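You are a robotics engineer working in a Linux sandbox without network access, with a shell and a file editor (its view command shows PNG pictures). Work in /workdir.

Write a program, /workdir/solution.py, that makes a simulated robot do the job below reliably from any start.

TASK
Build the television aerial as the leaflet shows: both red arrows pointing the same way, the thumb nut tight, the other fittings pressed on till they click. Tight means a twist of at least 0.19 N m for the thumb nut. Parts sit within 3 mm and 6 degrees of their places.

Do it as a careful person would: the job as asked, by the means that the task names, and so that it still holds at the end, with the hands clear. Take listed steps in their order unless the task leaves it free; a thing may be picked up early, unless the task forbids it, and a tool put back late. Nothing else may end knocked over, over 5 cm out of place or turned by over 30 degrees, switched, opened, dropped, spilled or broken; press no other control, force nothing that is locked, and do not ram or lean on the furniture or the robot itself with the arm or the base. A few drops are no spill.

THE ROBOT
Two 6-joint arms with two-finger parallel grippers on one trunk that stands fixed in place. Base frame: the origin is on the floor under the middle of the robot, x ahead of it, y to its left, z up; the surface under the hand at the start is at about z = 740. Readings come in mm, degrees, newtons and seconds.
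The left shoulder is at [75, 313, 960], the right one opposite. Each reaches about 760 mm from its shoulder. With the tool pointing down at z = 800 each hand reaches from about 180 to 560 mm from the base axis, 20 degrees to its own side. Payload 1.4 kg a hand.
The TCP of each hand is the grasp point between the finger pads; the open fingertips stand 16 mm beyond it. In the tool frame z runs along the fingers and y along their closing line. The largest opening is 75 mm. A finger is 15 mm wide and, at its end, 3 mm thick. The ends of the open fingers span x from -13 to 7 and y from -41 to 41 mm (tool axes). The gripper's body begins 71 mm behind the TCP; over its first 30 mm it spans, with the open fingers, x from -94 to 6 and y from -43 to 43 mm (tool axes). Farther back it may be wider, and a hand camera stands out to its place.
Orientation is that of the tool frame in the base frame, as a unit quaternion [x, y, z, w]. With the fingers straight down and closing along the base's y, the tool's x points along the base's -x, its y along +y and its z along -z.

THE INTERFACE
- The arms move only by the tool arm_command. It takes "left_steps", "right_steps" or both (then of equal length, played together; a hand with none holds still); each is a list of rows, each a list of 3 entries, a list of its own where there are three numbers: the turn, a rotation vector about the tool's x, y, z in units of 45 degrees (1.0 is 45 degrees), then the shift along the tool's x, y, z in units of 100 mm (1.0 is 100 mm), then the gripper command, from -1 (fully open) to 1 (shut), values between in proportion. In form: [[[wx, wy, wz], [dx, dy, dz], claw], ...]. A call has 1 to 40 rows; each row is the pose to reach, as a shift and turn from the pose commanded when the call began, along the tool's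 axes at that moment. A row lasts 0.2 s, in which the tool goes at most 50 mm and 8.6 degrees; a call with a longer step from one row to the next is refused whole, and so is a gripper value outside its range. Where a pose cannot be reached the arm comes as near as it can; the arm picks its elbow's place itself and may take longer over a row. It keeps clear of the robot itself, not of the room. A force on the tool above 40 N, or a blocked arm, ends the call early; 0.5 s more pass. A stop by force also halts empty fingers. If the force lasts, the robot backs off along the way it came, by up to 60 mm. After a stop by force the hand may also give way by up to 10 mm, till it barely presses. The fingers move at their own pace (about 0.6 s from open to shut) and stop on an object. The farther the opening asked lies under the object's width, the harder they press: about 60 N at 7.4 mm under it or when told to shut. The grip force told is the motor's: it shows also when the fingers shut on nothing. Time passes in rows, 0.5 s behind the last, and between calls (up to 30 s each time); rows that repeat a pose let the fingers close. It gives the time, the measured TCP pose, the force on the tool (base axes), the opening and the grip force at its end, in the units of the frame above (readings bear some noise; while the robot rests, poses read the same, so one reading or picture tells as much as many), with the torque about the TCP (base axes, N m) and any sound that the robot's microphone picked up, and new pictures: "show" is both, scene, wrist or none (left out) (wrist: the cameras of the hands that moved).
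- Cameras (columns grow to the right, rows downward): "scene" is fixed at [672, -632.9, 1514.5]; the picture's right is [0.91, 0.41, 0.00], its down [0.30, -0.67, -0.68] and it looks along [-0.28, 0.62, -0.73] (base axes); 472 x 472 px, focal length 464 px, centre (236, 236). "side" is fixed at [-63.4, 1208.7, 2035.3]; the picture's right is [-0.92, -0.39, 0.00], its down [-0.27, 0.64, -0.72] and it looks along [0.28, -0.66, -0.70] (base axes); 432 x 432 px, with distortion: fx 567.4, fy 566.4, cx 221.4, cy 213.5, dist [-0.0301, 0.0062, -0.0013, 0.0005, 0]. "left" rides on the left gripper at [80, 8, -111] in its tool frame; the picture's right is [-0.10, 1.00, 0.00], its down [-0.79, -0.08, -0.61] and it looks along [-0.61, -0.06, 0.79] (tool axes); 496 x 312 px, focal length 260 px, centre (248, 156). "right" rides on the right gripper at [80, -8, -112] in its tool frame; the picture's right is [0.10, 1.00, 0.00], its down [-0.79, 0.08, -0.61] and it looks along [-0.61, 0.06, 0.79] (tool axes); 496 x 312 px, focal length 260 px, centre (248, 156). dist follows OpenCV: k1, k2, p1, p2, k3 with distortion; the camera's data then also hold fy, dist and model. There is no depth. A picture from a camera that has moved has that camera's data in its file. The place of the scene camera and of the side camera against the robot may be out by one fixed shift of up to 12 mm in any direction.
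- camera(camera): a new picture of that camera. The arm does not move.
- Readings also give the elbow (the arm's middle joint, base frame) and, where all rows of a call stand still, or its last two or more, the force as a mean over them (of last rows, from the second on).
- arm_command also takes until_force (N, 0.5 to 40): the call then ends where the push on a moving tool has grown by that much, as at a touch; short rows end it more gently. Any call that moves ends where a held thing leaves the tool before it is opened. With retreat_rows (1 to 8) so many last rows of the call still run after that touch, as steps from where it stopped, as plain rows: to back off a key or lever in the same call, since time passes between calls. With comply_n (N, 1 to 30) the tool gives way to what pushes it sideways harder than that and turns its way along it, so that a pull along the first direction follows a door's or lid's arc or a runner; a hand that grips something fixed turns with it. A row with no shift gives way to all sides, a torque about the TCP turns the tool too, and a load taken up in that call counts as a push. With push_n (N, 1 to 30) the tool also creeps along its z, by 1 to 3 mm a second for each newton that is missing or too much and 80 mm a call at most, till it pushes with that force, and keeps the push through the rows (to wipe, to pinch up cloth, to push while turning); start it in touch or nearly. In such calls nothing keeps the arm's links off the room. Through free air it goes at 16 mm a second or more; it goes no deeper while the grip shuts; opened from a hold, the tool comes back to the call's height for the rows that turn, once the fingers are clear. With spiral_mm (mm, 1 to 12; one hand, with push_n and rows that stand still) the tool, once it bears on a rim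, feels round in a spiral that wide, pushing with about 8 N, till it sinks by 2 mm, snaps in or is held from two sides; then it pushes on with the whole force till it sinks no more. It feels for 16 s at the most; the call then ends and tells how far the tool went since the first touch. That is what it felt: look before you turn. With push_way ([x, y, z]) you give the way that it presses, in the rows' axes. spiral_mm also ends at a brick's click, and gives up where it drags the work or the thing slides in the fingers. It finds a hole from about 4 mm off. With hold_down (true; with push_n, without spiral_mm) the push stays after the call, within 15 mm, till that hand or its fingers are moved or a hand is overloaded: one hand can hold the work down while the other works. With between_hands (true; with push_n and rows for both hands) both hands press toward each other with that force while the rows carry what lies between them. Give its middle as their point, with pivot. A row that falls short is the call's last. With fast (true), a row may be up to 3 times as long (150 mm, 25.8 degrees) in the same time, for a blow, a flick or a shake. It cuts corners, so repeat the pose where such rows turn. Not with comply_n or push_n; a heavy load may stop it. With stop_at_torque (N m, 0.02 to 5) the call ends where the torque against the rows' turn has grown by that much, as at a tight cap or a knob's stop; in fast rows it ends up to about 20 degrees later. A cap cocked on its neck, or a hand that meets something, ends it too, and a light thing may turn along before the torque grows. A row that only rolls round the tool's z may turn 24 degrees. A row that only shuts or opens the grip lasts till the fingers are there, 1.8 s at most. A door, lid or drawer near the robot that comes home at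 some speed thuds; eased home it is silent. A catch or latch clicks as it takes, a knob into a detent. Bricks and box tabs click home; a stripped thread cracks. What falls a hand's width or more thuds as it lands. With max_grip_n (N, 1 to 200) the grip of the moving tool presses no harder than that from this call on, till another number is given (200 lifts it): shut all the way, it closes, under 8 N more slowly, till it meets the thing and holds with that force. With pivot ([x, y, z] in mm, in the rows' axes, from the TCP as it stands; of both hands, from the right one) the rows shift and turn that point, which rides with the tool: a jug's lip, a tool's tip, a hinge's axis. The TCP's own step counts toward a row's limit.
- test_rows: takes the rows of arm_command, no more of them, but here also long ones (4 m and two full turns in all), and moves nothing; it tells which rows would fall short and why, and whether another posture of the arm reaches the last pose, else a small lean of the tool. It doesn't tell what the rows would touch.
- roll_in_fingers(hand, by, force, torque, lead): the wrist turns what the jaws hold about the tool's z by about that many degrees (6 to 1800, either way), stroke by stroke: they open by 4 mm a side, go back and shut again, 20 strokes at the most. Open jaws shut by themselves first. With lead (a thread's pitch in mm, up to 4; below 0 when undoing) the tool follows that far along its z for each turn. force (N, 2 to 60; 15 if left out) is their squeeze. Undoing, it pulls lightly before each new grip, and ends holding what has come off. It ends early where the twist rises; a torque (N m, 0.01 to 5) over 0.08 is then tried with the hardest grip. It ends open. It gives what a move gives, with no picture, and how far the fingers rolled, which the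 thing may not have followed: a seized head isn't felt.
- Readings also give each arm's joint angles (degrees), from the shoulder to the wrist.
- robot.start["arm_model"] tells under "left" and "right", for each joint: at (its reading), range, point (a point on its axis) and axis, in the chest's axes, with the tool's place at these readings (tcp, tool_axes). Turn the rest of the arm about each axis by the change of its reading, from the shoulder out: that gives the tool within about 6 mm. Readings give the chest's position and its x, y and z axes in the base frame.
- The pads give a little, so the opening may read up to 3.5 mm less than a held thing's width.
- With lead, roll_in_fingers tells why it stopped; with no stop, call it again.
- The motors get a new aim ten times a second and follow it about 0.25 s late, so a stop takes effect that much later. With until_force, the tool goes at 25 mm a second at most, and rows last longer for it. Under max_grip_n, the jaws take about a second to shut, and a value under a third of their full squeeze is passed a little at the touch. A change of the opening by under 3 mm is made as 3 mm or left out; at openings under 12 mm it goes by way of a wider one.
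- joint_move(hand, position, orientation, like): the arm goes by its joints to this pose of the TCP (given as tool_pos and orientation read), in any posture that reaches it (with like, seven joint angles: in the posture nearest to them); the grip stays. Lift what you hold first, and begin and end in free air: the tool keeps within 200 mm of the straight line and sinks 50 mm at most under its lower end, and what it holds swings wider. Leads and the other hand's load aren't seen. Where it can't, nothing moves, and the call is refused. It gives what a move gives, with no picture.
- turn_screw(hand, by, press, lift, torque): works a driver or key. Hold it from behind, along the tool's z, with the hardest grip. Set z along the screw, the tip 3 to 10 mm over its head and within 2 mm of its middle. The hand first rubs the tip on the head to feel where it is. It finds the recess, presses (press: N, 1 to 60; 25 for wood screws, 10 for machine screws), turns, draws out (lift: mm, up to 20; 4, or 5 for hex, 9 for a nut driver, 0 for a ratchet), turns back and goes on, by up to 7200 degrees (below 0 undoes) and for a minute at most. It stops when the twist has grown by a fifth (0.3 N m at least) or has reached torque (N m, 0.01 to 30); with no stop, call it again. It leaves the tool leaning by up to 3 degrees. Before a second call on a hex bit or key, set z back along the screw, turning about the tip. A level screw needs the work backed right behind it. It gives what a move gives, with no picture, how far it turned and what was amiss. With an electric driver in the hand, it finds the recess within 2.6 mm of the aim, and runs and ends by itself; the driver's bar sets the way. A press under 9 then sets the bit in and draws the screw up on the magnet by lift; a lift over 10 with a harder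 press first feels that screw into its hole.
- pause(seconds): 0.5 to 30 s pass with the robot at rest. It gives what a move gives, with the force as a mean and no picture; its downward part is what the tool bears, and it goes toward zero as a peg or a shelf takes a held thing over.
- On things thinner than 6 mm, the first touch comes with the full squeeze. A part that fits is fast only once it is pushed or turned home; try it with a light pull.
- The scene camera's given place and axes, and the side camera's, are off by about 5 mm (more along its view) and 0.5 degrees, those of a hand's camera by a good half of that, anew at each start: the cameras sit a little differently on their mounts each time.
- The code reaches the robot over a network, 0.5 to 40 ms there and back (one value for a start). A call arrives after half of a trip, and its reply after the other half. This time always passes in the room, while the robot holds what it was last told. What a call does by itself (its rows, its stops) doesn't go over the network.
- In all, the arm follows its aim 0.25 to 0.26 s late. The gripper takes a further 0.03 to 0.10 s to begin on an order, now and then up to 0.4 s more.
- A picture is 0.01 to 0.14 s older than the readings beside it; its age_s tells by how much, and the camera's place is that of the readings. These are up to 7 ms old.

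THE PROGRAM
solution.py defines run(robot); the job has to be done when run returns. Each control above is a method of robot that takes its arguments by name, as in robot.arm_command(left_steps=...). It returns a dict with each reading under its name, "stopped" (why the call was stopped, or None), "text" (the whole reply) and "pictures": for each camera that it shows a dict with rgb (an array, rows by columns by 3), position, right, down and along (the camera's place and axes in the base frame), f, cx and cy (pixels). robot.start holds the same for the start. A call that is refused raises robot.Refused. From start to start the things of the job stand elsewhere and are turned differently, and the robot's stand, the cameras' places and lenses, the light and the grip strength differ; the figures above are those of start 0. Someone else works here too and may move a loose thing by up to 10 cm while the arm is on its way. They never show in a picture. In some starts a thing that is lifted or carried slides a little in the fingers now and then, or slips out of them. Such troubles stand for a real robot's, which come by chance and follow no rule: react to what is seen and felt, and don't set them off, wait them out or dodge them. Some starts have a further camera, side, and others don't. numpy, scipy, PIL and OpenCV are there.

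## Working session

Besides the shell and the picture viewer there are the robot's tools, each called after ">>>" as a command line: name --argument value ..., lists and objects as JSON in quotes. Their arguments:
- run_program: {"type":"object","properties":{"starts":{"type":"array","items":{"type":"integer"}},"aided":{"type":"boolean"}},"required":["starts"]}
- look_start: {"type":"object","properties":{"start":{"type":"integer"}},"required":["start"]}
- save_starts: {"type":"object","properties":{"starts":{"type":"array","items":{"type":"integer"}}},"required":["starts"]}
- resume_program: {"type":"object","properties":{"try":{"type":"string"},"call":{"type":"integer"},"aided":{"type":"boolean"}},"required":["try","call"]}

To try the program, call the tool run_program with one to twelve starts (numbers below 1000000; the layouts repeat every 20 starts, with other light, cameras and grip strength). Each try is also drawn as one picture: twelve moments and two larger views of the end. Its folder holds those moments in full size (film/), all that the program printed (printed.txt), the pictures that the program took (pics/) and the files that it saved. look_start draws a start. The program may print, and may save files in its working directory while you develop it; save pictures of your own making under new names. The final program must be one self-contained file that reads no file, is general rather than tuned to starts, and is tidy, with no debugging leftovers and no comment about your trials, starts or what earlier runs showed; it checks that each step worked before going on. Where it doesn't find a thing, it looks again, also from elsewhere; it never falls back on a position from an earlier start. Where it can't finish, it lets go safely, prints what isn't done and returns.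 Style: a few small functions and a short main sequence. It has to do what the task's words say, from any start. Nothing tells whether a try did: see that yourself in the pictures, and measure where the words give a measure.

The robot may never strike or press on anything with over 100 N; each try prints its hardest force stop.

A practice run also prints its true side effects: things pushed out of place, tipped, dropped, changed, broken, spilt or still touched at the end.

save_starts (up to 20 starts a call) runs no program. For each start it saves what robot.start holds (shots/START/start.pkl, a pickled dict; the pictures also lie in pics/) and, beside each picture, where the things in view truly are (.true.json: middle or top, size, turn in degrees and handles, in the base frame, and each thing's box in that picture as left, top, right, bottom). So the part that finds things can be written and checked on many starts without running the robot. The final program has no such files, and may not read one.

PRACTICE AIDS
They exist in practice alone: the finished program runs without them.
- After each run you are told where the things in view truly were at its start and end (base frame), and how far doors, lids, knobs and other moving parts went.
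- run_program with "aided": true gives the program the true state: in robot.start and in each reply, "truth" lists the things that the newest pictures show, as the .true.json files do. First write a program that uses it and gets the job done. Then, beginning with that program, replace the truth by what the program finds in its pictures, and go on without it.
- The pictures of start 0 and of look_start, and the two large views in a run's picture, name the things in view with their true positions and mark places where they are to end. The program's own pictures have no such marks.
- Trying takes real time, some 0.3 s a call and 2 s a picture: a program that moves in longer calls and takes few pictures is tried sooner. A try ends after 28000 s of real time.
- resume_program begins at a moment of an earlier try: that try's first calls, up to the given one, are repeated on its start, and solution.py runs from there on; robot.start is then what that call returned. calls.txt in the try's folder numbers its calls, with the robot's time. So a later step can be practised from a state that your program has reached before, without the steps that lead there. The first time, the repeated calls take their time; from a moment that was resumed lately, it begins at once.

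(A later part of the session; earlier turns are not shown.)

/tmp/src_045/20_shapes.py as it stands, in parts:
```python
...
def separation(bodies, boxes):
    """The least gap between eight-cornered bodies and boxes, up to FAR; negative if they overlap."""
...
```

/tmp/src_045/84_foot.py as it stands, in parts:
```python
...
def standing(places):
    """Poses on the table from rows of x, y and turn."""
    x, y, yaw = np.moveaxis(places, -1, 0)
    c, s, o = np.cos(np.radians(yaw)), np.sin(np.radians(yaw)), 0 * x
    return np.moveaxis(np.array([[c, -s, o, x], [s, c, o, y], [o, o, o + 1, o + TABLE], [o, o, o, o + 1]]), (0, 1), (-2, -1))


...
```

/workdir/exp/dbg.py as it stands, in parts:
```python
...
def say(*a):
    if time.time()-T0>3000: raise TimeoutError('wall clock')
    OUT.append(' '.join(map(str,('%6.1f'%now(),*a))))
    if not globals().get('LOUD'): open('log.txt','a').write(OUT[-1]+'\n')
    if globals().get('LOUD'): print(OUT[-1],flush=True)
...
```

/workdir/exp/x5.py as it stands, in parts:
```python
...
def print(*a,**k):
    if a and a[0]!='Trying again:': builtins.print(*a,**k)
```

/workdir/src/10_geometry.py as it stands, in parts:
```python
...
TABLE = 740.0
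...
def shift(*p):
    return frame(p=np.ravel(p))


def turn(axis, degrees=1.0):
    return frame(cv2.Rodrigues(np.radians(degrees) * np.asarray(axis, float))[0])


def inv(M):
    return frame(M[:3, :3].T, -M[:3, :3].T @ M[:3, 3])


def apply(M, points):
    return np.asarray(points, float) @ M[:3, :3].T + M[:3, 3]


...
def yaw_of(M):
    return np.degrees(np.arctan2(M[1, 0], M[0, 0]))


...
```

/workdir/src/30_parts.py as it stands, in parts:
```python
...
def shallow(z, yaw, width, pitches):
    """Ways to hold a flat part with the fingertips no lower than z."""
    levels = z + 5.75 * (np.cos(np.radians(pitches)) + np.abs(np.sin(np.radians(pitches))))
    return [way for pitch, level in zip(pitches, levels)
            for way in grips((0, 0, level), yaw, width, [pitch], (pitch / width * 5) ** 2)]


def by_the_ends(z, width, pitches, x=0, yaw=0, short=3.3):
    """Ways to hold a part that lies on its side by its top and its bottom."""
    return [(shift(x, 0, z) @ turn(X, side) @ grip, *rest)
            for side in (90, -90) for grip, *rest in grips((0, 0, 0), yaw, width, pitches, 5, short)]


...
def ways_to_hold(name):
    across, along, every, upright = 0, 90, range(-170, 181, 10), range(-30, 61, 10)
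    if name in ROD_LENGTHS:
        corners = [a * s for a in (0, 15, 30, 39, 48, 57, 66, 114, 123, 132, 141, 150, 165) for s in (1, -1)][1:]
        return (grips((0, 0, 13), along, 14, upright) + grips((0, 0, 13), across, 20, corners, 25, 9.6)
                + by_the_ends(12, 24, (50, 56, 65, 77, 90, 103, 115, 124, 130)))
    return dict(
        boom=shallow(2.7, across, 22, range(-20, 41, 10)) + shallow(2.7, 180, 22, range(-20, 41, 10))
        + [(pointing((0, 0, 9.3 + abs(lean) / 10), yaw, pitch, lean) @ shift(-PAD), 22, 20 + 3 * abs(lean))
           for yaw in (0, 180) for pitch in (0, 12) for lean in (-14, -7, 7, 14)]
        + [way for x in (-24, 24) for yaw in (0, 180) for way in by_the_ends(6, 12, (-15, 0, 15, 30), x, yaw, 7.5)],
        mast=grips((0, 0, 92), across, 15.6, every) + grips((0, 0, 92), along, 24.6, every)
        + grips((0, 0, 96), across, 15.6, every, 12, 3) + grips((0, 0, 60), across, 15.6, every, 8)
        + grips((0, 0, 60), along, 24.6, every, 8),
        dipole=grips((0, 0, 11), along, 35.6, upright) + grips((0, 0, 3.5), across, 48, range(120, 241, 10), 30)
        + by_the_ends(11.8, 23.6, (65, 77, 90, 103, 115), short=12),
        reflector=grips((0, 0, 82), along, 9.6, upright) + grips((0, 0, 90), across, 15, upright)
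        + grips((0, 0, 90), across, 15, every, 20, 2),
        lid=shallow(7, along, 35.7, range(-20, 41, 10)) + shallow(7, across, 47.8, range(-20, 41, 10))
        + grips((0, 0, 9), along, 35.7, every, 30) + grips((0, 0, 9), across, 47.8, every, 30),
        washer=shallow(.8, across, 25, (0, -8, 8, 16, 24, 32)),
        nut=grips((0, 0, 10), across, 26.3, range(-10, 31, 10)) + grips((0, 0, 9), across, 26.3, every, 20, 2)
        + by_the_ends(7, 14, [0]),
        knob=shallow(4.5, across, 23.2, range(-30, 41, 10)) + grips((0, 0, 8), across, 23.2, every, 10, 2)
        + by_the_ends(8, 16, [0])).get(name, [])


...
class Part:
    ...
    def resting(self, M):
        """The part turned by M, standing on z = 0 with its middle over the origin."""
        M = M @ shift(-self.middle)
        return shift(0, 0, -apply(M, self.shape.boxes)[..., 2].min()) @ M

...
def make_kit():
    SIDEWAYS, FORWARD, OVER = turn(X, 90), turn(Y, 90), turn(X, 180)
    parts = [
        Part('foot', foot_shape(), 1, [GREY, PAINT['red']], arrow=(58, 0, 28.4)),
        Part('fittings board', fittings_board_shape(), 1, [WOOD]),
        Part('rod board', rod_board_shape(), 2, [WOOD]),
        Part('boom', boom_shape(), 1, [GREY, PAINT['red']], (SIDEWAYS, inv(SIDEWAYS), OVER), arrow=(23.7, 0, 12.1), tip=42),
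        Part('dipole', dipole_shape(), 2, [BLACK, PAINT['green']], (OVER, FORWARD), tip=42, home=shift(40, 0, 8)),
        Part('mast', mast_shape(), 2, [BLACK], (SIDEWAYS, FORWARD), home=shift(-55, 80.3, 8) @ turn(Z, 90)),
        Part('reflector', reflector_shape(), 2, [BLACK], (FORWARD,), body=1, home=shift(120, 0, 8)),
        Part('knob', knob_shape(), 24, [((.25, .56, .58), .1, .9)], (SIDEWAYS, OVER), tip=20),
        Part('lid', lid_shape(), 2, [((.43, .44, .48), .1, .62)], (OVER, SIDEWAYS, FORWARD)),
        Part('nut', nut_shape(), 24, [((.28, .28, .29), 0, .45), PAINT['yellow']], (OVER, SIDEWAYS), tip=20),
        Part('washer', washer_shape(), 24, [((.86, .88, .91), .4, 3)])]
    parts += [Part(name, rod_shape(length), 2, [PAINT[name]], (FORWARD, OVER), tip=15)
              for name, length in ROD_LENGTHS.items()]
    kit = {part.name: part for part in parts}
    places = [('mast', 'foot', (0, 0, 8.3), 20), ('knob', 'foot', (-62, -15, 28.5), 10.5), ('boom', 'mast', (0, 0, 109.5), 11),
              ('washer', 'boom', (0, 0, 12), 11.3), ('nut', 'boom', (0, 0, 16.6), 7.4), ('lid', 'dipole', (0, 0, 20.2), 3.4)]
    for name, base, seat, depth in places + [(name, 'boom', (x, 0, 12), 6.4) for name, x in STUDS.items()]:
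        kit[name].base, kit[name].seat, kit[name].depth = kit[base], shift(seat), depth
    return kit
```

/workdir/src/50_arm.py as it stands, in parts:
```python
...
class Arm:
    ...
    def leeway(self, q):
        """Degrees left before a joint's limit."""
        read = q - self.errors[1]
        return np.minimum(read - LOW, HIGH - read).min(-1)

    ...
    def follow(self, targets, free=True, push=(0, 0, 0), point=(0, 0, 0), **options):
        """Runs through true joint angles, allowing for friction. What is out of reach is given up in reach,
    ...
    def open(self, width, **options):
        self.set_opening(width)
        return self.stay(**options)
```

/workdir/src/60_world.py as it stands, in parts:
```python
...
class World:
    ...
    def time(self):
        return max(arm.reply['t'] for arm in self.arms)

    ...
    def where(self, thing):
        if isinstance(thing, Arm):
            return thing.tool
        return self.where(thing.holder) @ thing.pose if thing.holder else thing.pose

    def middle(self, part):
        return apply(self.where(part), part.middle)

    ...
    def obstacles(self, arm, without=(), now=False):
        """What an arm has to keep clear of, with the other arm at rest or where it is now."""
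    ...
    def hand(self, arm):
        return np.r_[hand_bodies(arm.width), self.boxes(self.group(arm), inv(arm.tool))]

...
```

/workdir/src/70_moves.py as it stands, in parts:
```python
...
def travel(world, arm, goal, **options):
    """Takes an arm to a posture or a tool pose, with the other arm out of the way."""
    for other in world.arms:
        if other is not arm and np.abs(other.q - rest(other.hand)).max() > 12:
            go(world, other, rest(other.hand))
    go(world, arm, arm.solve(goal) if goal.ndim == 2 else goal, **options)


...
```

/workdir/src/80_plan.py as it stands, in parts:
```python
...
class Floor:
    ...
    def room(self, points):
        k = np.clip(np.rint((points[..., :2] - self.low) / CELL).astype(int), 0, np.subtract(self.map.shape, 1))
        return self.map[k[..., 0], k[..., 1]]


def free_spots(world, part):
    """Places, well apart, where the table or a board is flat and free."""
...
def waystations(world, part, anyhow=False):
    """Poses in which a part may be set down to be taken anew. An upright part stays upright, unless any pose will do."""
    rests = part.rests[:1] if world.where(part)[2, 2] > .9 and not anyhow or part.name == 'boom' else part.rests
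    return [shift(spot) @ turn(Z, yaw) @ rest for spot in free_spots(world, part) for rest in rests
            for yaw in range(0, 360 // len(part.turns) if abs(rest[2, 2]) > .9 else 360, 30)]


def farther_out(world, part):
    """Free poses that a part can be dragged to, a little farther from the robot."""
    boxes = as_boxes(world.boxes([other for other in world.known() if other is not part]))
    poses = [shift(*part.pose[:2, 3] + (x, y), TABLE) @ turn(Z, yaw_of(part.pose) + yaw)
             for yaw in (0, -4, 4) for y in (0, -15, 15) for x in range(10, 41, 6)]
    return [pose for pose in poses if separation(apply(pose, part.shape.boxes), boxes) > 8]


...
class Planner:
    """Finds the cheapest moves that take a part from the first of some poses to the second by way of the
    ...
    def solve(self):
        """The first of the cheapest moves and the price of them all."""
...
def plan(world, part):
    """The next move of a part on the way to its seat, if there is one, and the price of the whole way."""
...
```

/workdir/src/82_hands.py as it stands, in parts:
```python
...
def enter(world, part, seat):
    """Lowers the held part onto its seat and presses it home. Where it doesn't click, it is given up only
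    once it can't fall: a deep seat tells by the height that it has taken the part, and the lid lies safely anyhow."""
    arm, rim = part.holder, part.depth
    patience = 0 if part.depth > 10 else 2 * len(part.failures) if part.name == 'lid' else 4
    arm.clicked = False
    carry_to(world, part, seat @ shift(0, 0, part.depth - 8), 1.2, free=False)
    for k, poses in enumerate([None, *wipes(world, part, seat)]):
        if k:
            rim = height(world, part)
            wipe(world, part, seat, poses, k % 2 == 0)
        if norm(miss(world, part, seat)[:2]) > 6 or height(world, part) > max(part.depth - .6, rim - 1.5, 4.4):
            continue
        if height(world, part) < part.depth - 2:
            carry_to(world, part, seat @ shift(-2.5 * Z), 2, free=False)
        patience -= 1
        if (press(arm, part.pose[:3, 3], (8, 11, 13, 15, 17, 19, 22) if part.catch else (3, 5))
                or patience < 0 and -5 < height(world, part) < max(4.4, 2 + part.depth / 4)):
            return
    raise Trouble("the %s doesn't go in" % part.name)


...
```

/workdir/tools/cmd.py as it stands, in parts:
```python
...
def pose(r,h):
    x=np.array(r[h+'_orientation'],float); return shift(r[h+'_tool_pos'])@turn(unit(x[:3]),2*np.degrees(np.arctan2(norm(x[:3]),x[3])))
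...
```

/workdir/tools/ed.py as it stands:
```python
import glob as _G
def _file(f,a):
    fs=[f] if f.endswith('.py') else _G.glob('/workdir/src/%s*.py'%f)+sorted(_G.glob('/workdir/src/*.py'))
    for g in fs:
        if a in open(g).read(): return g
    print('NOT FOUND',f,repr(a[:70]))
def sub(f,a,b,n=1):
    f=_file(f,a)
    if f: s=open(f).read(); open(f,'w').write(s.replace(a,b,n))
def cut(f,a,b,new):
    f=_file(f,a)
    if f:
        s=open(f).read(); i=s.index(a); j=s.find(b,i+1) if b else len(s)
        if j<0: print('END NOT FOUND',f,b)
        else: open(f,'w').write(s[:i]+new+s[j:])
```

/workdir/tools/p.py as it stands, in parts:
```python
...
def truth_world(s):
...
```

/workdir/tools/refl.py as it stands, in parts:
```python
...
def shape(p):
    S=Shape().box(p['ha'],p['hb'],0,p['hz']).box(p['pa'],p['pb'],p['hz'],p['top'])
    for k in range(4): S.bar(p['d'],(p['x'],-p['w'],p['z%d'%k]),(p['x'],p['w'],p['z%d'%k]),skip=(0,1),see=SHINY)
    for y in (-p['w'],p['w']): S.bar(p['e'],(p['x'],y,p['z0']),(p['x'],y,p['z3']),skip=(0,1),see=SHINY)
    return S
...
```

```bash
cd /workdir; cat src/75_find.py
```

```text
# ---------------------------------------------------------------- finding things

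CELL = 4.0
FOUND = .52


def grid(low, high):
    return np.stack(np.meshgrid(*(np.arange(a, b, CELL) for a, b in zip(low[:2], high[:2])), [0], indexing='ij'), -1)[:, :, 0]


def overhead(views, images, points):
    """The pictures, or maps made of them, read off at a grid of points."""
    total = weight = 0
    for view, image in zip(views, images):
        Q = apply(inv(view.camera), points)
        uv = view.pixels(Q).astype('f4')
        w = (cv2.remap(view.free, uv, None, cv2.INTER_NEAREST) * (300 / norm(Q)) ** 3)[..., None]
        total, weight = total + w * cv2.remap(image, uv, None, cv2.INTER_LINEAR).reshape(*uv.shape[:2], -1), weight + w
    return (total / (weight + .03)).astype('f4')


def footprint(half, yaw):
    """A filter that weighs the inside of a turned rectangle against a band round it."""
    band = 8 + .4 * min(min(half), 30)
    span = np.arange(-np.ceil((norm(half) + band + 4) / CELL), np.ceil((norm(half) + band + 4) / CELL) + 1) * CELL
    points = np.stack(np.meshgrid(span, span, indexing='ij'), -1) @ turn(Z, yaw)[:2, :2]
    beyond = (np.abs(points) - half).max(-1)
    inside, outside = np.clip(-beyond / CELL, 0, 1), (beyond > 4) & (beyond < 4 + band)
    return inside / inside.sum() - .8 * outside / outside.sum()


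def yaws_of(part, rest, fine):
    """The turns about the upright that make a resting part look different, in steps of `fine` mm at its ends."""
    upright = abs(rest[2, 2]) > .9
    period = 360 / len(part.turns) if upright else 360
    count = period / np.degrees(fine / norm(apply(rest, part.shape.boxes)[..., :2]).max())
    return np.linspace(0, period, 1 if period < 20 else int(np.clip(count, period / 20, period / 3)), endpoint=False)


def patches(world, part, views, area, rests):
    """Places in an area where the pictures have a part's colour and size, the likeliest first.
    Gives each with the resting poses that suit it."""
    size = norm(part.body - part.middle)[0]
    points = grid(area[0] - size - 20, area[1] + size + 20)
    points[..., 2] = world.ground(points)
    for view in views:
        view.free = world.recall(view).uncovered()
    colours = [likeness(cv2.GaussianBlur(view.image, (0, 0), .8) / view.arm.white, part.colours) for view in views]
    pale = part.colours[0][2] > 1.5
    busy = overhead(views, [view.corners() for view in views], points + 6 * Z)[..., 0] if pale else None
    poses, scores = [], []
    for rest in rests:
        corners = apply(rest, part.body)
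        low, high = corners.min(0), corners.max(0)
        levels = np.linspace(low[2], high[2], 2 * int((high - low)[2] / 30) + 3)[1::2]
        solid = np.min([overhead(views, colours, points + z * Z) for z in levels], 0)[..., 0]
        for yaw in yaws_of(part, rest, 14):
            score = cv2.filter2D(solid, -1, footprint(high[:2], yaw), borderType=cv2.BORDER_CONSTANT)
            poses.append((rest, yaw))
            scores.append((score + .12 * solid) * busy if pale else score)
    scores = np.array(scores) * ((points[..., :2] > area[0]) & (points[..., :2] < area[1])).all(-1)
    best = scores.max(0)
    peaks = np.argwhere((best == cv2.dilate(best, np.ones((9, 9)))) & (best > .3 * best.max()))
    for i, j in sorted(peaks, key=lambda k: -best[tuple(k)])[:8 if size < 60 else 2]:
        near = scores[:, max(i - 1, 0):i + 2, max(j - 1, 0):j + 2].max((1, 2))
        yield points[i, j], [pose for pose, score in zip(poses, near) if score > .85 * best[i, j] or size < 60]


def seeing(views, part, pose):
    """The views that show a part in some pose, the best first."""
    def merit(view):
        return len(view.outline(part.shape, inv(view.camera) @ pose)[0])
    merits = [merit(view) for view in views]
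    return [views[k] for k in np.argsort(merits)[::-1] if merits[k] > max(12, .5 * max(merits))]


def laid(world, part, view, C, rest):
    """A pose that was seen by a camera, moved along the line of sight till the part rests."""
    pose = view.camera @ C
    middle, eye = apply(pose, part.middle), view.camera[:3, 3]
    height = world.ground(middle) + apply(rest, part.middle)[2]
    middle = eye + (middle - eye) * (height - eye[2]) / (middle[2] - eye[2])
    return shift(*middle[:2], world.ground(middle)) @ turn(Z, yaw_of(pose @ inv(rest))) @ rest


def guesses(world, part, view, place, poses):
    """The resting poses near a place whose outlines match a picture best."""
    back, radius = inv(view.camera), 14 * view.f / norm(place - view.camera[:3, 3])
    reach = norm(part.shape.boxes - part.middle).max()

    def tried(rest, yaw):
        return (*view.slide(part.shape, back @ shift(place) @ turn(Z, yaw) @ rest, radius), rest, yaw)

    found = []
    for rest in part.rests + part.leans:
        coarse = sorted((tried(r, yaw) for r, yaw in poses if r is rest), key=lambda t: -t[0])
        for first in [t for k, t in enumerate(coarse[:4]) if all(abs((t[3] - u[3] + 180) % 360 - 180) > 45 for u in coarse[:k])]:
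            steps = np.degrees(np.array([-7, -3.5, 3.5, 7]) / reach) * (len(coarse) > 1 or reach > 60)
            found.append(max([first] + [tried(rest, first[3] + step) for step in steps if step], key=lambda t: t[0]))
    return [(score, laid(world, part, view, C, rest)) for score, C, rest, _ in found]


def doubt(part, pose, level, height, tilt, yaw):
    """The covariance of a part's pose from deviations of its middle and of its turn, in the room's axes."""
    return spread(level, level, height, tilt, tilt, yaw, about=shift(part.middle) @ frame(pose[:3, :3].T))


def hue_match(world, part, views):
    """How far the pictures have the part's colour where it is thought to be, and red where its arrow is."""
    inner = part.middle + .5 * (part.body - part.middle)
    shares = []
    for points, colours in ((inner, part.colours), ([part.arrow] if part.arrow else [], [PAINT['red']])):
        seen = []
        for view in views if len(points) else ():
            C = inv(world.refresh(view).camera) @ world.where(part)
            ok = view.in_sight(part.shape if points is not inner else Shape(), C, np.array(points), part.shape)
            seen += list(likeness(view.colours(view.pixels(apply(C, points))[None])[0] / view.arm.white, colours)[ok])
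        unseen = 0 if points is inner and part.base else .7 if len(points) else 1
        shares.append(np.mean(seen) / .4 if seen else unseen)
    return np.interp(min(shares), (0, .25, 1), (.3, .7, 1))


def has_room(world, part):
    """Whether a part's middle lies outside the leaflet and the things whose places are sure."""
    sure = [other for other in world.known() if part not in other.lineage() and (other.sought or other.fitted)]
    middle, axes, half = as_boxes(np.r_[world.fence, world.boxes(sure)])
    return not (np.abs((world.middle(part) - middle)[:, None] @ axes)[:, 0] < half + 2).all(1).any()


class Fit:
    """A part fitted to pictures from a first pose, with the state of the world that follows from it."""

    def __init__(self, world, part, views, pose, sigmas):
        before = world.snapshot()
        world.put(part, pose, doubt(part, pose, *sigmas))
        quality, n, odds = np.array([(*world.track(view, part, .4), world.right_way_round(view, part)) for view in views]).T
        self.quality = quality @ n / (n.sum() + 1e-6) * hue_match(world, part, views) * (not part.base or has_room(world, part))
        self.quality *= 1 if part.last is None else np.interp(norm((world.middle(part) - part.last)[:2]), (150, 350), (1, .8))
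        self.odds = odds.sum()
        self.merit = (self.quality - .35) * n.sum() ** .4 * (1 + .05 * pose[2, 2] - .01 * sigmas[2]) * 1.5 ** min(0, self.odds)
        self.views, self.sigmas, self.pose, self.after = views, sigmas, part.pose, world.snapshot()
        world.go_back(before)


def leaning(part, pose):
    """A flat pose, and those like it in which a part is propped up on one side."""
    middle = apply(pose, part.middle)
    level = [axis for axis in pose[:3, :3].T if abs(axis[2]) < .5]
    for axis, angle in [(X, 0), *itertools.product(level, (-22, 22))]:
        M = turn(axis, angle) @ shift(-middle) @ pose
        lowest = apply(M, part.shape.boxes)[..., 2].min()
        if -lowest < middle[2] - apply(pose, part.body)[:, 2].min() + 8:
            yield shift(middle + 1.5 * Z) @ M


def flat(part, pose):
    """Whether a pose is as good as one in which a part rests."""
    return min(np.ptp(part.body @ (M[2, :3] - rest[2, :3])) for M in pose @ part.turns for rest in part.rests) < 5


def twins(part, pose):
    """Poses in which a part looks much the same, but for its arrow or its hole."""
    axes = [Z] if part.arrow else [Y] if part.cues or part.name in ('lid', 'dipole') else []
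    return [part.flipped(pose, axis) for axis in axes]


def find(world, part, views, area, rests=None, level=4, first=(), least=FOUND):
    """Searches an area, given by two corners, for a part in some pictures, trying the poses `first` too.
    Books the best fit and gives it, if it is good."""
    def ranked(more):
        return sorted(fits + more, key=lambda fit: -fit.merit * (fit.quality > least))

    world.forget(part)
    found, fits = [], []
    for place, poses in patches(world, part, views, np.array(area), rests or part.rests + part.leans):
        for view in seeing(views, part, shift(place) @ turn(Z, poses[0][1]) @ poses[0][0])[:1]:
            here = sorted(guesses(world, part, view, place, poses), key=lambda guess: -guess[0])
            found += [(score * .95 ** k, pose) for k, (score, pose) in enumerate(here)]
    found.sort(key=lambda guess: -guess[0])
    for pose in [*first] + [pose for score, pose in found[:12] if score > .5 * found[0][0]]:
        shown = views if len(views) < 4 else seeing(views, part, pose)[:3]
        if shown:
            fits = ranked([Fit(world, part, shown, pose, (level, .25, .3, 3) if flat(part, pose) else (level, 3, 10, 6))])
    if not fits:
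        return None
    if part.base and not rests and fits[0].quality < (.85 if part.cues else .6):
        propped = [Fit(world, part, fit.views, pose, (level, 3, 10, 6)) for fit in fits[:3] for pose in leaning(part, fit.pose)]
        fits = ranked([fit for fit in propped if not flat(part, fit.pose)])
    best = fits[0]
    fits = ranked([Fit(world, part, best.views, pose, best.sigmas) for pose in twins(part, best.pose)])
    best = fits[0]
    rivals = [fit.merit for fit in fits if min(apart(best.pose @ M, fit.pose)[1] for M in part.turns) > 45]
    best.lead = best.merit / max(rivals + [.01])
    if best.quality < least:
        return None
    world.go_back(best.after)
    return best
```

```bash
cd /workdir; cat > /tmp/e.py <<'EOF'
exec(open('/workdir/tools/ed.py').read())
sub('82',"if part.name == 'lid' else 4\n","if part.name == 'lid' else 9 - len(part.failures)\n")
sub('80',"for x in range(10, 41, 6)]","for x in range(16, 41, 6)]")
EOF
python /tmp/e.py; cp -r src exp/bak/src_068
cat > /tmp/e.py <<'EOF'
exec(open('/workdir/tools/ed.py').read())
sub('30',"(SIDEWAYS, inv(SIDEWAYS), OVER), arrow=(23.7, 0, 12.1), tip=42),","[turn(X, roll) for roll in (138, -138, 90, -90, 180)],\n             arrow=(23.7, 0, 12.1), tip=42),")
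sub('30','''for way in by_the_ends(6, 12, (-15, 0, 15, 30), x, yaw, 7.5)],''','''for way in by_the_ends(6, 12, (-15, 0, 15, 30), x, yaw, 7.5)]
        + [(shift(0, 0, 6) @ turn(X, roll) @ grip, width, 30) for roll, width, low in ((138, 24, 9), (-138, 24, 9), (180, 22, 1))
           for yaw in (0, 180) for grip, _, _ in shallow(-low, yaw, width, (-10, 5, 20))],''')
sub('80','''    rests = part.rests[:1] if world.where(part)[2, 2] > .9 and not anyhow or part.name == 'boom' else part.rests
''','''    upright = world.where(part)[2, 2]
    rests = part.rests[:1] if upright > .9 and not anyhow else part.rests
    if part.name == 'boom':
        rests = part.rests[:1 if upright > -.4 else 3]
''')
EOF
python /tmp/e.py
cat > tools/pf.py <<'EOF'
# pf.py cases: plans for a fallen boom
exec(open('/workdir/tools/p.py').read().split("if __name__")[0])
for c in sys.argv[1:]:
    s,roll,x=map(int,c.split(','))
    w,th=truth_world(20+s%20); K=w.parts; out=[]
    K['foot'].pose=standing(np.array([354.,32,64]) if s%20>2 else np.array([441.,32,65]))
    for n in ['mast','knob']: p=K[n]; p.pose,p.holder,p.fitted=p.seat,p.base,True
    p=K['boom']; p.pose=shift(x,p.pose[1,3],TABLE)@turn(Z,-89)@p.resting(turn(X,roll))
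    for k in range(5):
        t1=time.time(); leg,price=plan(w,p)
        if not leg: out.append('FAIL %.0fs'%(time.time()-t1)); break
        f=lambda M:'sl%d/lean%d'%(np.degrees(np.arccos(-(M@leg.grip)[2,2])),np.degrees(np.arcsin((M@leg.grip)[2,1])))
        out.append('[%.0f %s w%g %s>%s %.0fs]'%(price,leg.arm.hand[0],leg.width,f(p.pose),f(leg.target),time.time()-t1))
        if leg.settled is None: break
        p.pose=leg.settled; out.append('(%d,%d,y%d,t%d)'%(*p.pose[:2,3],yaw_of(p.pose),np.degrees(np.arccos(np.clip(p.pose[2,2],-1,1)))))
    print(c,*out,flush=True)
EOF
time timeout 200 ./par tools/pf.py 10,138,240 10,-138,240 10,90,240 10,-90,240 10,180,240 0,138,320 0,-138,320 0,180,320
```

```text
10,138,240 FAIL 4s
10,90,240 FAIL 1s
10,180,240 FAIL 4s
0,-138,320 [352 l w24 sl5/lean0>sl5/lean0 5s] (398,211,y0,t138) [231 l w12 sl47/lean-47>sl48/lean48 1s] (375,213,y-30,t0) [76 l w22 sl0/lean0>sl0/lean0 0s]
10,-138,240 FAIL 5s
10,-90,240 FAIL 1s
0,138,320 [356 l w24 sl5/lean0>sl5/lean0 5s] (398,220,y0,t138) [299 l w24 sl5/lean0>sl5/lean0 5s] (377,217,y-30,t138) [209 l w12 sl49/lean47>sl49/lean-48 2s] (375,213,y-30,t0) [76 l w22 sl0/lean0>sl0/lean0 0s]
0,180,320 [391 l w22 sl5/lean0>sl42/lean-41 5s] (398,220,y0,t138) [299 l w24 sl5/lean0>sl5/lean0 5s] (377,217,y-30,t138) [209 l w12 sl49/lean47>sl49/lean-48 2s] (375,213,y-30,t0) [76 l w22 sl0/lean0>sl0/lean0 0s]
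real	0m33.453s
user	0m51.976s
sys	0m0.271s
```

```bash
cd /workdir; cat > /tmp/t.py <<'EOF'
exec(open('/workdir/tools/p.py').read().split("if __name__")[0])
w,th=truth_world(30); K=w.parts
K['foot'].pose=standing(np.array([354.,32,64]))
for n in ['mast','knob']: p=K[n]; p.pose,p.holder,p.fitted=p.seat,p.base,True
p=K['boom']; p.pose=shift(240,12,TABLE)@turn(Z,-89)@p.resting(turn(X,90))
print(w.area,w.fence.reshape(-1,3).min(0),w.fence.reshape(-1,3).max(0)); print([s[:2].tolist() for s in free_spots(w,p)])
B=w.obstacles(w.arms[0],[p]); W=waystations(w,p)
ok=[M for M in W if not any(separation(apply(M,p.shape.boxes)+up*Z,B)<need for up,need in((1.5,1),(25,6),(55,10)))]
print(len(W),[(M[:2,3].round().tolist(),round(yaw_of(M))) for M in ok])
P=Planner(w,p,[p.pose,w.where(p.base)@p.seat]+ok); print(P.solve(), np.isfinite(P.prices[0,0]).sum(), np.isfinite(P.prices[1,2:]).sum())
EOF
python /tmp/t.py; grep -n "def mark_out" -A22 src/77_search.py
```

```text
[[ 178.61 -438.3 ]
 [ 480.    425.8 ]] [ 515. -900.  740.] [1100.  900. 1140.]
[[338.6132479915267, -150.3], [282.6132479915267, -126.30000000000001], [398.6132479915267, -146.3], [250.61324799152672, 129.7], [238.61324799152672, 73.69999999999999], [278.6132479915267, 177.7], [238.61324799152672, -90.30000000000001], [374.6132479915267, 197.7], [222.61324799152672, 13.699999999999989], [426.6132479915267, 177.7], [238.61324799152672, -162.3], [422.6132479915267, -94.30000000000001], [230.61324799152672, 205.7], [290.6132479915267, -182.3], [442.6132479915267, -182.3], [442.6132479915267, -42.30000000000001]]
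192 [([223.0, 11.0], 90), ([223.0, 17.0], -90)]
(None, inf) 19 200
48:def mark_out(world):
49-    """Notes the part of the table that is sure to be there, and fences off the leaflet behind it."""
50-    right, left = (extent(world, [world.parts[name]]) for name in BOARDS)
51-    world.area = extent(world, [world.parts[name] for name in BOARDS])
52-    far = world.area[1, 0]
53-    world.fence = np.array([cuboid((far + back, right[1, 1] - 35, TABLE), (1100, left[0, 1] + 30, TABLE + top))
54-                            for back, top in ((35, 45), (55, 100), (80, 170), (110, 400))]
55-                           + [cuboid((far + 170, -900, TABLE), (1100, 900, 1100))])
56-
57-
58-def survey(world):
59-    """Gets a first idea of where everything is."""
60-    views = overview(world)
61-    for name, side in BOARDS.items():
62-        own, area = [view for view in views if SIDE[view.arm.hand] == side], np.sort([(250, 100 * side), (650, 560 * side)], 0)
63-        if not pin_down(world, world.parts[name], own, area, 15):
64-            raise Trouble('the %s was not found' % name)
65-    mark_out(world)
66-    fittings, rods, foot = (world.parts[name] for name in (*BOARDS, 'foot'))
67-    if not pin_down(world, foot, views, ((200, -250), (700, 300)), 20):
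68-        locate(world, foot)
69-    foot.last = world.middle(foot)
70-    for view in views:
```

```bash
cd /workdir; cat > /tmp/e.py <<'EOF'
exec(open('/workdir/tools/ed.py').read())
sub('80','''    upright = world.where(part)[2, 2]
    rests = part.rests[:1] if upright > .9 and not anyhow else part.rests
    if part.name == 'boom':
        rests = part.rests[:1 if upright > -.4 else 3]
    return [shift(spot) @ turn(Z, yaw) @ rest for spot in free_spots(world, part) for rest in rests
''','''    upright, spots = world.where(part)[2, 2], list(free_spots(world, part))
    rests = part.rests[:1] if upright > .9 and not anyhow else part.rests
    if part.name == 'boom':
        rests = part.rests[:1 if upright > -.4 else 3]
        spots += [(x, y, TABLE) for x in (232, 247) for y in world.middle(part)[1] + (-60, -30, 0, 30, 60)]
    return [shift(spot) @ turn(Z, yaw) @ rest for spot in spots for rest in rests
''')
EOF
python /tmp/e.py; sed -i 's/world.middle(part)\[1\] + (-60, -30, 0, 30, 60)/world.middle(part)[1] + np.arange(-60, 61, 30)/' src/80_plan.py
time timeout 200 ./par tools/pf.py 10,138,240 10,-138,240 10,90,240 10,-90,240 3,90,230 3,-90,230 3,138,230 3,-138,230
```

```text
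10,138,240 FAIL 10s
10,90,240 FAIL 2s
3,90,230 FAIL 1s
3,138,230 FAIL 7s
10,-138,240 FAIL 10s
10,-90,240 FAIL 2s
3,-90,230 FAIL 2s
3,-138,230 FAIL 9s
real	0m25.837s
user	0m48.187s
sys	0m0.152s
```

```bash
cd /workdir; cat > /tmp/e.py <<'EOF'
exec(open('/workdir/tools/ed.py').read())
sub('80','''    upright, spots = world.where(part)[2, 2], list(free_spots(world, part))
''','''    upright = world.where(part)[2, 2]
''')
sub('80','''        spots += [(x, y, TABLE) for x in (232, 247) for y in world.middle(part)[1] + np.arange(-60, 61, 30)]
    return [shift(spot) @ turn(Z, yaw) @ rest for spot in spots for rest in rests
''','''    return [shift(spot) @ turn(Z, yaw) @ rest for spot in free_spots(world, part) for rest in rests
''')
EOF
python /tmp/e.py
cat > exp/x10.py <<'EOF'
LAST='boom'; ONCE=[]
_arrive=arrive
def arrive(w,p,s):
    if p.name=='boom' and not ONCE:
        ONCE.append(1); a=p.holder; B=w.obstacles(a); H=w.hand(a); src=p.leg.source
        for roll,dz,dx,dy in itertools.product((100,-100,90,-90,80,-80,70,-70),(70,100),(0,-25),(0,-40,40)):
            q=a.solve(shift(dx,dy,dz)@src@turn(X,roll)@inv(p.pose))
            if a.leeway(q)>3 and w.room(a,q,H,B)>8: break
        say('DROP',roll,dz,dx,dy); travel(w,a,q); a.load=None; a.open(a.width+12); a.load=p; a.open(0)
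    return _arrive(w,p,s)
EOF
./mk dbg r1 x10; grep -h "SAVED knob" runs/067_start12[012]/log.txt
```

```text
 214.0 SAVED knob call 77
 203.4 SAVED knob call 68
 204.2 SAVED knob call 70
```

>>> resume_program --try "067_start120" --call 77 --aided true

```text
start 120: the program ran to its end; ended at 350 s after 70 calls; force stops 2, the hardest at 49 N; side effects: none; picture: runs/068_start120/film.png
truly, at the start (base frame, mm): aerial foot middle [468.0, -45.0, 759.0], turned -29.0 degrees; aerial boom middle [320.0, 57.0, 749.0], turned -90.0 degrees; thick washer middle [374.0, -211.0, 750.0], turned -1.0 degrees; aerial mast middle [418.0, -199.0, 815.0], turned -92.0 degrees; gain knob middle [351.0, -394.0, 753.0], turned -172.0 degrees; thumb nut middle [415.0, -264.0, 755.0], turned -33.0 degrees; reflector grid middle [589.0, -286.0, 797.0], turned -2.0 degrees; loop dipole middle [509.0, -283.0, 760.0], turned -2.0 degrees; dipole lid middle [389.0, -318.0, 754.0], turned 106.0 degrees; director rod middle [396.0, 374.0, 760.0], turned 2.0 degrees; director rod middle [522.0, 379.0, 760.0], turned 2.0 degrees; director rod middle [354.0, 372.0, 760.0], turned 2.0 degrees; director rod middle [477.0, 336.0, 755.0], turned 4.0 degrees; director rod middle [312.0, 370.0, 760.0], turned 2.0 degrees; director rod middle [438.0, 376.0, 760.0], turned 2.0 degrees; director rod middle [595.0, 420.0, 751.0], turned 4.0 degrees
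truly, at the end (base frame, mm): aerial foot middle [454.0, 16.0, 759.0], turned 74.0 degrees; aerial boom middle [455.0, 19.0, 868.0], turned 74.0 degrees; thick washer middle [374.0, -211.0, 750.0], turned -1.0 degrees; aerial mast middle [454.0, 16.0, 815.0], turned 74.0 degrees; gain knob middle [452.0, -47.0, 776.0], turned -108.0 degrees; thumb nut middle [415.0, -264.0, 755.0], turned -33.0 degrees; reflector grid middle [589.0, -286.0, 797.0], turned -2.0 degrees; loop dipole middle [509.0, -283.0, 760.0], turned -2.0 degrees; dipole lid middle [389.0, -318.0, 754.0], turned 106.0 degrees; director rod middle [396.0, 374.0, 760.0], turned 2.0 degrees; director rod middle [522.0, 379.0, 760.0], turned 2.0 degrees; director rod middle [354.0, 372.0, 760.0], turned 2.0 degrees; director rod middle [477.0, 336.0, 755.0], turned 4.0 degrees; director rod middle [312.0, 370.0, 760.0], turned 2.0 degrees; director rod middle [438.0, 376.0, 760.0], turned 2.0 degrees; director rod middle [595.0, 420.0, 751.0], turned 5.0 degrees
restored /workdir/runs/067_start120/state_214.0.pkl 0.29
Trying again: the left arm was stopped on its way
Trying again: the foot isn't where it was
rss 167 MB cpu 18 s wall 148 s
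```

```bash
cd /workdir; cut -c1-230 runs/068_start120/log.txt | head -30
```

```text
 216.8 examine True boom(317 54 749 y-90 t0) T(320 57 749 y-90 t0 z740) #0 q0.64 lead3.15 odds0.0 n1
 216.8 plan boom left final 22 [38, 38] [-48.  42. 103.  36.   0.  42.] [-29.  47.  64.  70.   1. -95.] cpu0.1
 228.3   see #1 foot0.71 boom0.67
 230.0   see #2 foot0.65 boom0.70
 233.6   hold 21.3 [0.5 0.  1.2] [ 0.13  0.   -1.15  0.   -0.25 -0.  ]
 236.2   load #3 foot0.69 boom0.64 [-0.85  0.08  0.92  0.59 -0.19  0.05] 21.6
 236.2 DROP -70 100 -25 40
 241.7    ! left stopped in row 16 (left hand): the force on the tool passed its limit at 44 N (the readings are from after the stop); the commanded pose is now the measured one [] False [-3.4 -0.7  0.5] 21.3
 245.6    ! left None [] True [-4.5  3.9 -1.3] 21.6
 252.0    ! left stopped in row 13 (left hand): the force on the tool passed its limit at 49 N (the readings are from after the stop); the commanded pose is now the measured one [] False [-4.9  3.   2.2] 21.6
 254.6 TROUBLE the left arm was stopped on its way boom(397 12 831 y-93 t32) T(398 13 831 y-94 t29 z765)
 255.3    ! left None [] True [-6.7  3.3  3.7] 21.6
 257.4    ! left None [] True [-6.6  3.2  3.4] 21.6
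 262.7    ! left None [] True [-9.5  4.1  1.4] 21.6
 267.5    ! left None [] True [-0.4  0.1 -1.5] 21.6
 276.6   load #4 foot0.28 boom0.33 [-1.15  0.04  1.11  0.57  2.09  0.66] 21.6
 286.6 examine True boom(399 217 749 y0 t0) T(401 218 749 y0 t0 z740) #5 q0.65 lead4.12 odds0.0 n1
 286.6 plan boom left final 22 [38, 38] [-11.  51.  88.  51.   2. -11.] [-26.  46.  67.  67.  11. -91.] cpu0.2
 291.2   see #6 foot0.09 boom0.83
 292.6   see #7 foot0.06 boom0.82
 296.3   hold 21.3 [ 1.4 -1.   1.5] [-0.51  0.   -0.44  0.    0.19 -0.  ]
 298.7   load #8 foot0.07 boom0.58 [-0.3   0.28  0.35  0.74  0.28 -0.33] 21.3
 303.5 TROUBLE the foot isn't where it was boom(462 26 914 y65 t1) T(463 28 913 y65 t1 z901)
 313.2 examine True foot(453 17 760 y74 t0) T(454 16 759 y74 t0 z740) #11 q0.79 lead9.00 odds0.0 n2
 313.2 plan boom left final 22 [None, 38] [-35.  32.  76.  62.   2.   9.] [ -27.   46.   67.   64.   10. -102.] cpu0.1
 319.2   load #12 foot0.79 mast0.68 boom0.55 [-0.47  0.22  0.71  0.57  0.64 -0.24] 21.3 (array([ 1.3,  0.8, -1.2]),)
 321.2   load #13 foot0.83 boom0.57 [-0.48  0.3   0.77  0.9   0.47 -0.28] 21.3 (array([ 1.3,  0. , -0.8]),)
 322.7   above [ 0.02  0.34 -0.15  0.26 -0.13  0.04] [ 0.04 -0.24  0.43 -0.46  0.08  0.07]
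 324.0   load #14 foot0.87 boom0.67 [-0.44  0.3   0.74  0.92  0.18 -0.26] 21.3 (array([ 1.3,  0.4, -1.1]),)
 328.1   above [ 0.01 -1.57  0.82 -0.37  0.12 -0.13] [-0.06 -0.    0.14  0.21 -0.05 -0.18]
```

```bash
cd /workdir; cat > exp/x10.py <<'EOF'
LAST='boom'; ONCE=[]
_arrive=arrive
def arrive(w,p,s):
    if p.name=='boom' and not ONCE:
        ONCE.append(1); a=p.holder; B=w.obstacles(a); H=w.hand(a); ok=False
        for roll,dz,y,x in itertools.product((100,-100,90,-90,80,-80,70,-70),(70,100),(215,200,230),(398,370)):
            Q=a.solve(np.array([shift(x,y,TABLE+dz)@turn(X,roll*t)@inv(p.pose) for t in np.linspace(0,1,16)]))
            ok=a.leeway(Q).min()>2 and min(w.room(a,q,H,B) for q in Q)>12
            if ok: break
        say('DROP',ok,roll,dz,x,y); assert ok; travel(w,a,Q[0]); a.follow(list(Q)+[Q[-1]]); a.load=None; a.open(a.width+14); a.load=p; a.open(0)
    return _arrive(w,p,s)
EOF
./mk dbg r1 x10
```

```text
(no output)
```

>>> resume_program --try "067_start120" --call 77 --aided true

```text
start 120: the program ran to its end; ended at 290 s after 34 calls; force stops 0; side effects: none; picture: runs/069_start120/film.png
truly, at the start (base frame, mm): aerial foot middle [468.0, -45.0, 759.0], turned -29.0 degrees; aerial boom middle [320.0, 57.0, 749.0], turned -90.0 degrees; thick washer middle [374.0, -211.0, 750.0], turned -1.0 degrees; aerial mast middle [418.0, -199.0, 815.0], turned -92.0 degrees; gain knob middle [351.0, -394.0, 753.0], turned -172.0 degrees; thumb nut middle [415.0, -264.0, 755.0], turned -33.0 degrees; reflector grid middle [589.0, -286.0, 797.0], turned -2.0 degrees; loop dipole middle [509.0, -283.0, 760.0], turned -2.0 degrees; dipole lid middle [389.0, -318.0, 754.0], turned 106.0 degrees; director rod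 middle [396.0, 374.0, 760.0], turned 2.0 degrees; director rod middle [522.0, 379.0, 760.0], turned 2.0 degrees; director rod middle [354.0, 372.0, 760.0], turned 2.0 degrees; director rod middle [477.0, 336.0, 755.0], turned 4.0 degrees; director rod middle [312.0, 370.0, 760.0], turned 2.0 degrees; director rod middle [438.0, 376.0, 760.0], turned 2.0 degrees; director rod middle [595.0, 420.0, 751.0], turned 4.0 degrees
truly, at the end (base frame, mm): aerial foot middle [441.0, 32.0, 759.0], turned 65.0 degrees; aerial boom middle [442.0, 34.0, 868.0], turned 65.0 degrees; thick washer middle [374.0, -211.0, 750.0], turned -1.0 degrees; aerial mast middle [441.0, 32.0, 815.0], turned 65.0 degrees; thumb nut middle [415.0, -264.0, 755.0], turned -33.0 degrees; reflector grid middle [589.0, -286.0, 797.0], turned -2.0 degrees; loop dipole middle [509.0, -283.0, 760.0], turned -2.0 degrees; dipole lid middle [389.0, -318.0, 754.0], turned 106.0 degrees; director rod middle [396.0, 374.0, 760.0], turned 2.0 degrees; director rod middle [522.0, 379.0, 760.0], turned 2.0 degrees; director rod middle [354.0, 372.0, 760.0], turned 2.0 degrees; director rod middle [477.0, 336.0, 755.0], turned 4.0 degrees; director rod middle [312.0, 370.0, 760.0], turned 2.0 degrees; director rod middle [438.0, 376.0, 760.0], turned 2.0 degrees; director rod middle [595.0, 420.0, 751.0], turned 4.0 degrees; rod board middle [438.0, 376.0, 746.0], turned -88.0 degrees
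restored /workdir/runs/067_start120/state_214.0.pkl 0.29
rss 160 MB cpu 8 s wall 38 s
```

```bash
cd /workdir; cut -c1-200 runs/069_start120/log.txt | head -20
```

```text
 216.7 examine True boom(317 54 749 y-90 t0) T(320 57 749 y-90 t0 z740) #0 q0.63 lead3.23 odds0.0 n1
 216.7 plan boom left final 22 [38, 38] [-48.  42. 103.  36.   0.  42.] [-29.  47.  64.  70.   1. -95.] cpu0.1
 228.5   see #1 foot0.71 boom0.69
 230.2   see #2 foot0.65 boom0.68
 233.8   hold 21.6 [-1.2  1.2  1.3] [ 0.94  0.   -1.19  0.   -0.08  0.  ]
 236.2   load #3 foot0.67 boom0.59 [-1.38  0.03  0.75  0.37 -0.06  0.33] 21.6
 236.2 DROP True -70 70 398 215
 258.9   load #4 foot0.89 mast0.77 boom0.75 [-2.22  0.08  0.59  0.43  0.07  0.12] 21.6 (array([2.3, 0.6, 2.2]),)
 261.3   load #5 foot0.81 boom0.68 [-2.47  0.17  0.46  0.72 -0.11  0.04] 21.6 (array([2.8, 1.5, 1.2]),)
 264.7   above [ 0.43 -0.12  1.35 -0.2   0.12  0.31] [-0.09  0.34 -0.3   0.18 -0.1   0.22]
 266.1   load #6 foot0.82 boom0.69 [-2.57  0.22  0.43  0.88 -0.15 -0.01] 21.6 (array([1.9, 1. , 0.5]),)
 267.6   above [ 0.32 -0.02  1.3  -0.19  0.13 -0.28] [-0.09  0.22 -0.11  0.09 -0.12 -0.37]
 275.6   pressed False [-1.02 -0.25  1.26  0.13 -0.38 -0.28]
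 275.6   entered [-1.02 -0.25  1.26  0.13 -0.38 -0.28] [1.5 0.4 0.7]
 278.4   confirm True #7 foot0.72 mast0.48 boom0.79 [-0.13  0.03 -0.12  0.46 -0.43 -0.2 ]
 278.4 SITS boom(441 33 867 y65 t1) T(442 34 868 y65 t0 z858) [-0.13  0.03 -0.12  0.46 -0.43 -0.2 ]
 278.4 SAVED boom call 27
```

```bash
cd /workdir; sed -i 's/a.load=None; a.open(a.width+14); a.load=p; a.open(0)/a.load=None; a.open(75); a.stay(3); a.follow(list(Q[::-1])+[Q[0]]); a.line(shift(40*Z)@a.tool); a.load=p; a.open(0)/' exp/x10.py; ./mk dbg r1 x10
```

```text
(no output)
```

>>> resume_program --try "067_start120" --call 77 --aided true

```text
start 120: the program ran to its end; ended at 415 s after 72 calls; force stops 0; side effects: none; picture: runs/070_start120/film.png
truly, at the start (base frame, mm): aerial foot middle [468.0, -45.0, 759.0], turned -29.0 degrees; aerial boom middle [320.0, 57.0, 749.0], turned -90.0 degrees; thick washer middle [374.0, -211.0, 750.0], turned -1.0 degrees; aerial mast middle [418.0, -199.0, 815.0], turned -92.0 degrees; gain knob middle [351.0, -394.0, 753.0], turned -172.0 degrees; thumb nut middle [415.0, -264.0, 755.0], turned -33.0 degrees; reflector grid middle [589.0, -286.0, 797.0], turned -2.0 degrees; loop dipole middle [509.0, -283.0, 760.0], turned -2.0 degrees; dipole lid middle [389.0, -318.0, 754.0], turned 106.0 degrees; director rod middle [396.0, 374.0, 760.0], turned 2.0 degrees; director rod middle [522.0, 379.0, 760.0], turned 2.0 degrees; director rod middle [354.0, 372.0, 760.0], turned 2.0 degrees; director rod middle [477.0, 336.0, 755.0], turned 4.0 degrees; director rod middle [312.0, 370.0, 760.0], turned 2.0 degrees; director rod middle [438.0, 376.0, 760.0], turned 2.0 degrees; director rod middle [595.0, 420.0, 751.0],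 turned 4.0 degrees
truly, at the end (base frame, mm): aerial foot middle [441.0, 32.0, 759.0], turned 65.0 degrees; aerial boom middle [442.0, 34.0, 868.0], turned 65.0 degrees; thick washer middle [374.0, -211.0, 750.0], turned -1.0 degrees; aerial mast middle [441.0, 32.0, 815.0], turned 65.0 degrees; gain knob middle [428.0, -30.0, 776.0], turned -117.0 degrees; thumb nut middle [415.0, -264.0, 755.0], turned -33.0 degrees; reflector grid middle [589.0, -286.0, 797.0], turned -2.0 degrees; loop dipole middle [509.0, -283.0, 760.0], turned -2.0 degrees; dipole lid middle [389.0, -318.0, 754.0], turned 106.0 degrees; director rod middle [396.0, 374.0, 760.0], turned 2.0 degrees; director rod middle [522.0, 379.0, 760.0], turned 2.0 degrees; director rod middle [354.0, 372.0, 760.0], turned 2.0 degrees; director rod middle [477.0, 336.0, 755.0], turned 4.0 degrees; director rod middle [312.0, 370.0, 760.0], turned 2.0 degrees; director rod middle [438.0, 376.0, 760.0], turned 2.0 degrees; director rod middle [595.0, 420.0, 751.0], turned 4.0 degrees
restored /workdir/runs/067_start120/state_214.0.pkl 0.29
Trying again: the boom has slipped
Trying again: the boom isn't where it was
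Trying again: the boom isn't where it was
Trying again: the fingers have missed the boom
rss 328 MB cpu 55 s wall 124 s
```

```bash
cd /workdir; cut -c1-200 runs/070_start120/log.txt | sed -n 7,50p
```

```text
 235.6 DROP True -70 70 398 215
 259.8 TROUBLE the boom has slipped boom(399 215 861 y0 t1) T(403 189 751 y0 t90 z740)
 277.9 examine True boom(369 191 755 y-1 t142) T(403 189 751 y0 t90 z740) #6 q0.68 lead1.49 odds0.0 n2
 277.9 plan boom left ('stage', array([368., 198., 748.]), np.float64(1.0)) 12 [28, 23] [-43.  55.  94.  60. -47. -47.] [  7.  34. 138.  -6.  48.  -6.] cpu1.5
 289.9 TROUBLE the boom isn't where it was boom(369 191 754 y-1 t142) T(403 189 751 y0 t90 z740)
 311.3 examine True boom(401 186 750 y0 t139) T(403 189 751 y0 t90 z740) #10 q0.52 lead1.01 odds0.0 n3
 311.3 plan boom left ('stage', array([345.,  94., 757.]), np.float64(-0.7)) 24 [40, 40] [-17.  39. 106.  31.  -2. -17.] [-41.  35. 114.  30.   5.  79.] cpu5.5
 325.3 TROUBLE the boom isn't where it was boom(401 186 750 y0 t139) T(403 189 751 y0 t90 z740)
 341.8 examine True boom(400 190 748 y179 t151) T(403 189 751 y0 t90 z740) #14 q0.61 lead1.04 odds0.0 n3
 341.8 plan boom left ('stage', array([430., 217., 757.]), np.float64(-0.7)) 22 [38, 29] [ -3.  41. 109.  25.  28.  -6.] [-27.  61.  74.  62. -39. -31.] cpu5.2
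 353.5   see #15 foot0.71 boom0.71
 355.0   see #16 foot0.65 boom0.69
 361.9 TROUBLE the fingers have missed the boom boom(400 187 745 y179 t151) T(406 191 749 y0 t0 z740)
 367.2 examine True boom(406 190 749 y0 t0) T(406 191 749 y0 t0 z740) #17 q0.80 lead1.37 odds0.0 n1
 367.2 plan boom left final 22 [38, 38] [-14.  64.  66.  70.   5. -13.] [-22.  48.  68.  66.  21. -87.] cpu0.2
 372.6   see #18 foot0.89 boom0.74
 374.2   see #19 foot0.75 boom0.76
 377.9   hold 21.6 [ 2.1 -0.6  0.8] [-0.86 -0.   -0.49 -0.    0.15 -0.  ]
 380.3   load #20 foot0.74 boom0.57 [ 0.06  0.35  0.32  1.16  0.06 -0.4 ] 21.6
 386.1   load #21 foot0.68 mast0.64 boom0.60 [ 0.04  0.44  0.5   1.47  0.14 -0.39] 21.6 (array([ 2.5,  0.7, -0. ]),)
 388.3   load #22 foot0.75 boom0.62 [ 0.05  0.42  0.55  1.43 -0.   -0.37] 21.6 (array([1.7, 0.1, 0.1]),)
 390.6   above [ 0.31  0.47 -0.74  0.04 -0.16  0.1 ] [ 0.02  0.14 -0.34  0.21  0.17  0.12]
 391.7   load #23 foot0.86 boom0.62 [ 0.04  0.4   0.57  1.38 -0.09 -0.36] 21.6 (array([ 2.5,  0.6, -0.4]),)
 393.3   above [ 0.24  0.1   1.59 -0.19  0.14 -0.02] [-0.09  0.26 -0.15  0.04 -0.15 -0.11]
 401.3   pressed False [-1.69  0.    1.04  0.31  0.24  0.04]
 401.3   entered [-1.69  0.    1.04  0.31  0.24  0.04] [ 0.1  0.6 -0.4]
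 404.1   confirm True #24 foot0.67 boom0.74 [-0.21 -0.2   0.21  0.21 -0.41 -0.05]
 404.1 SITS boom(443 33 867 y65 t1) T(442 34 868 y65 t0 z858) [-0.21 -0.2   0.21  0.21 -0.41 -0.05]
 404.1 SAVED boom call 66
```

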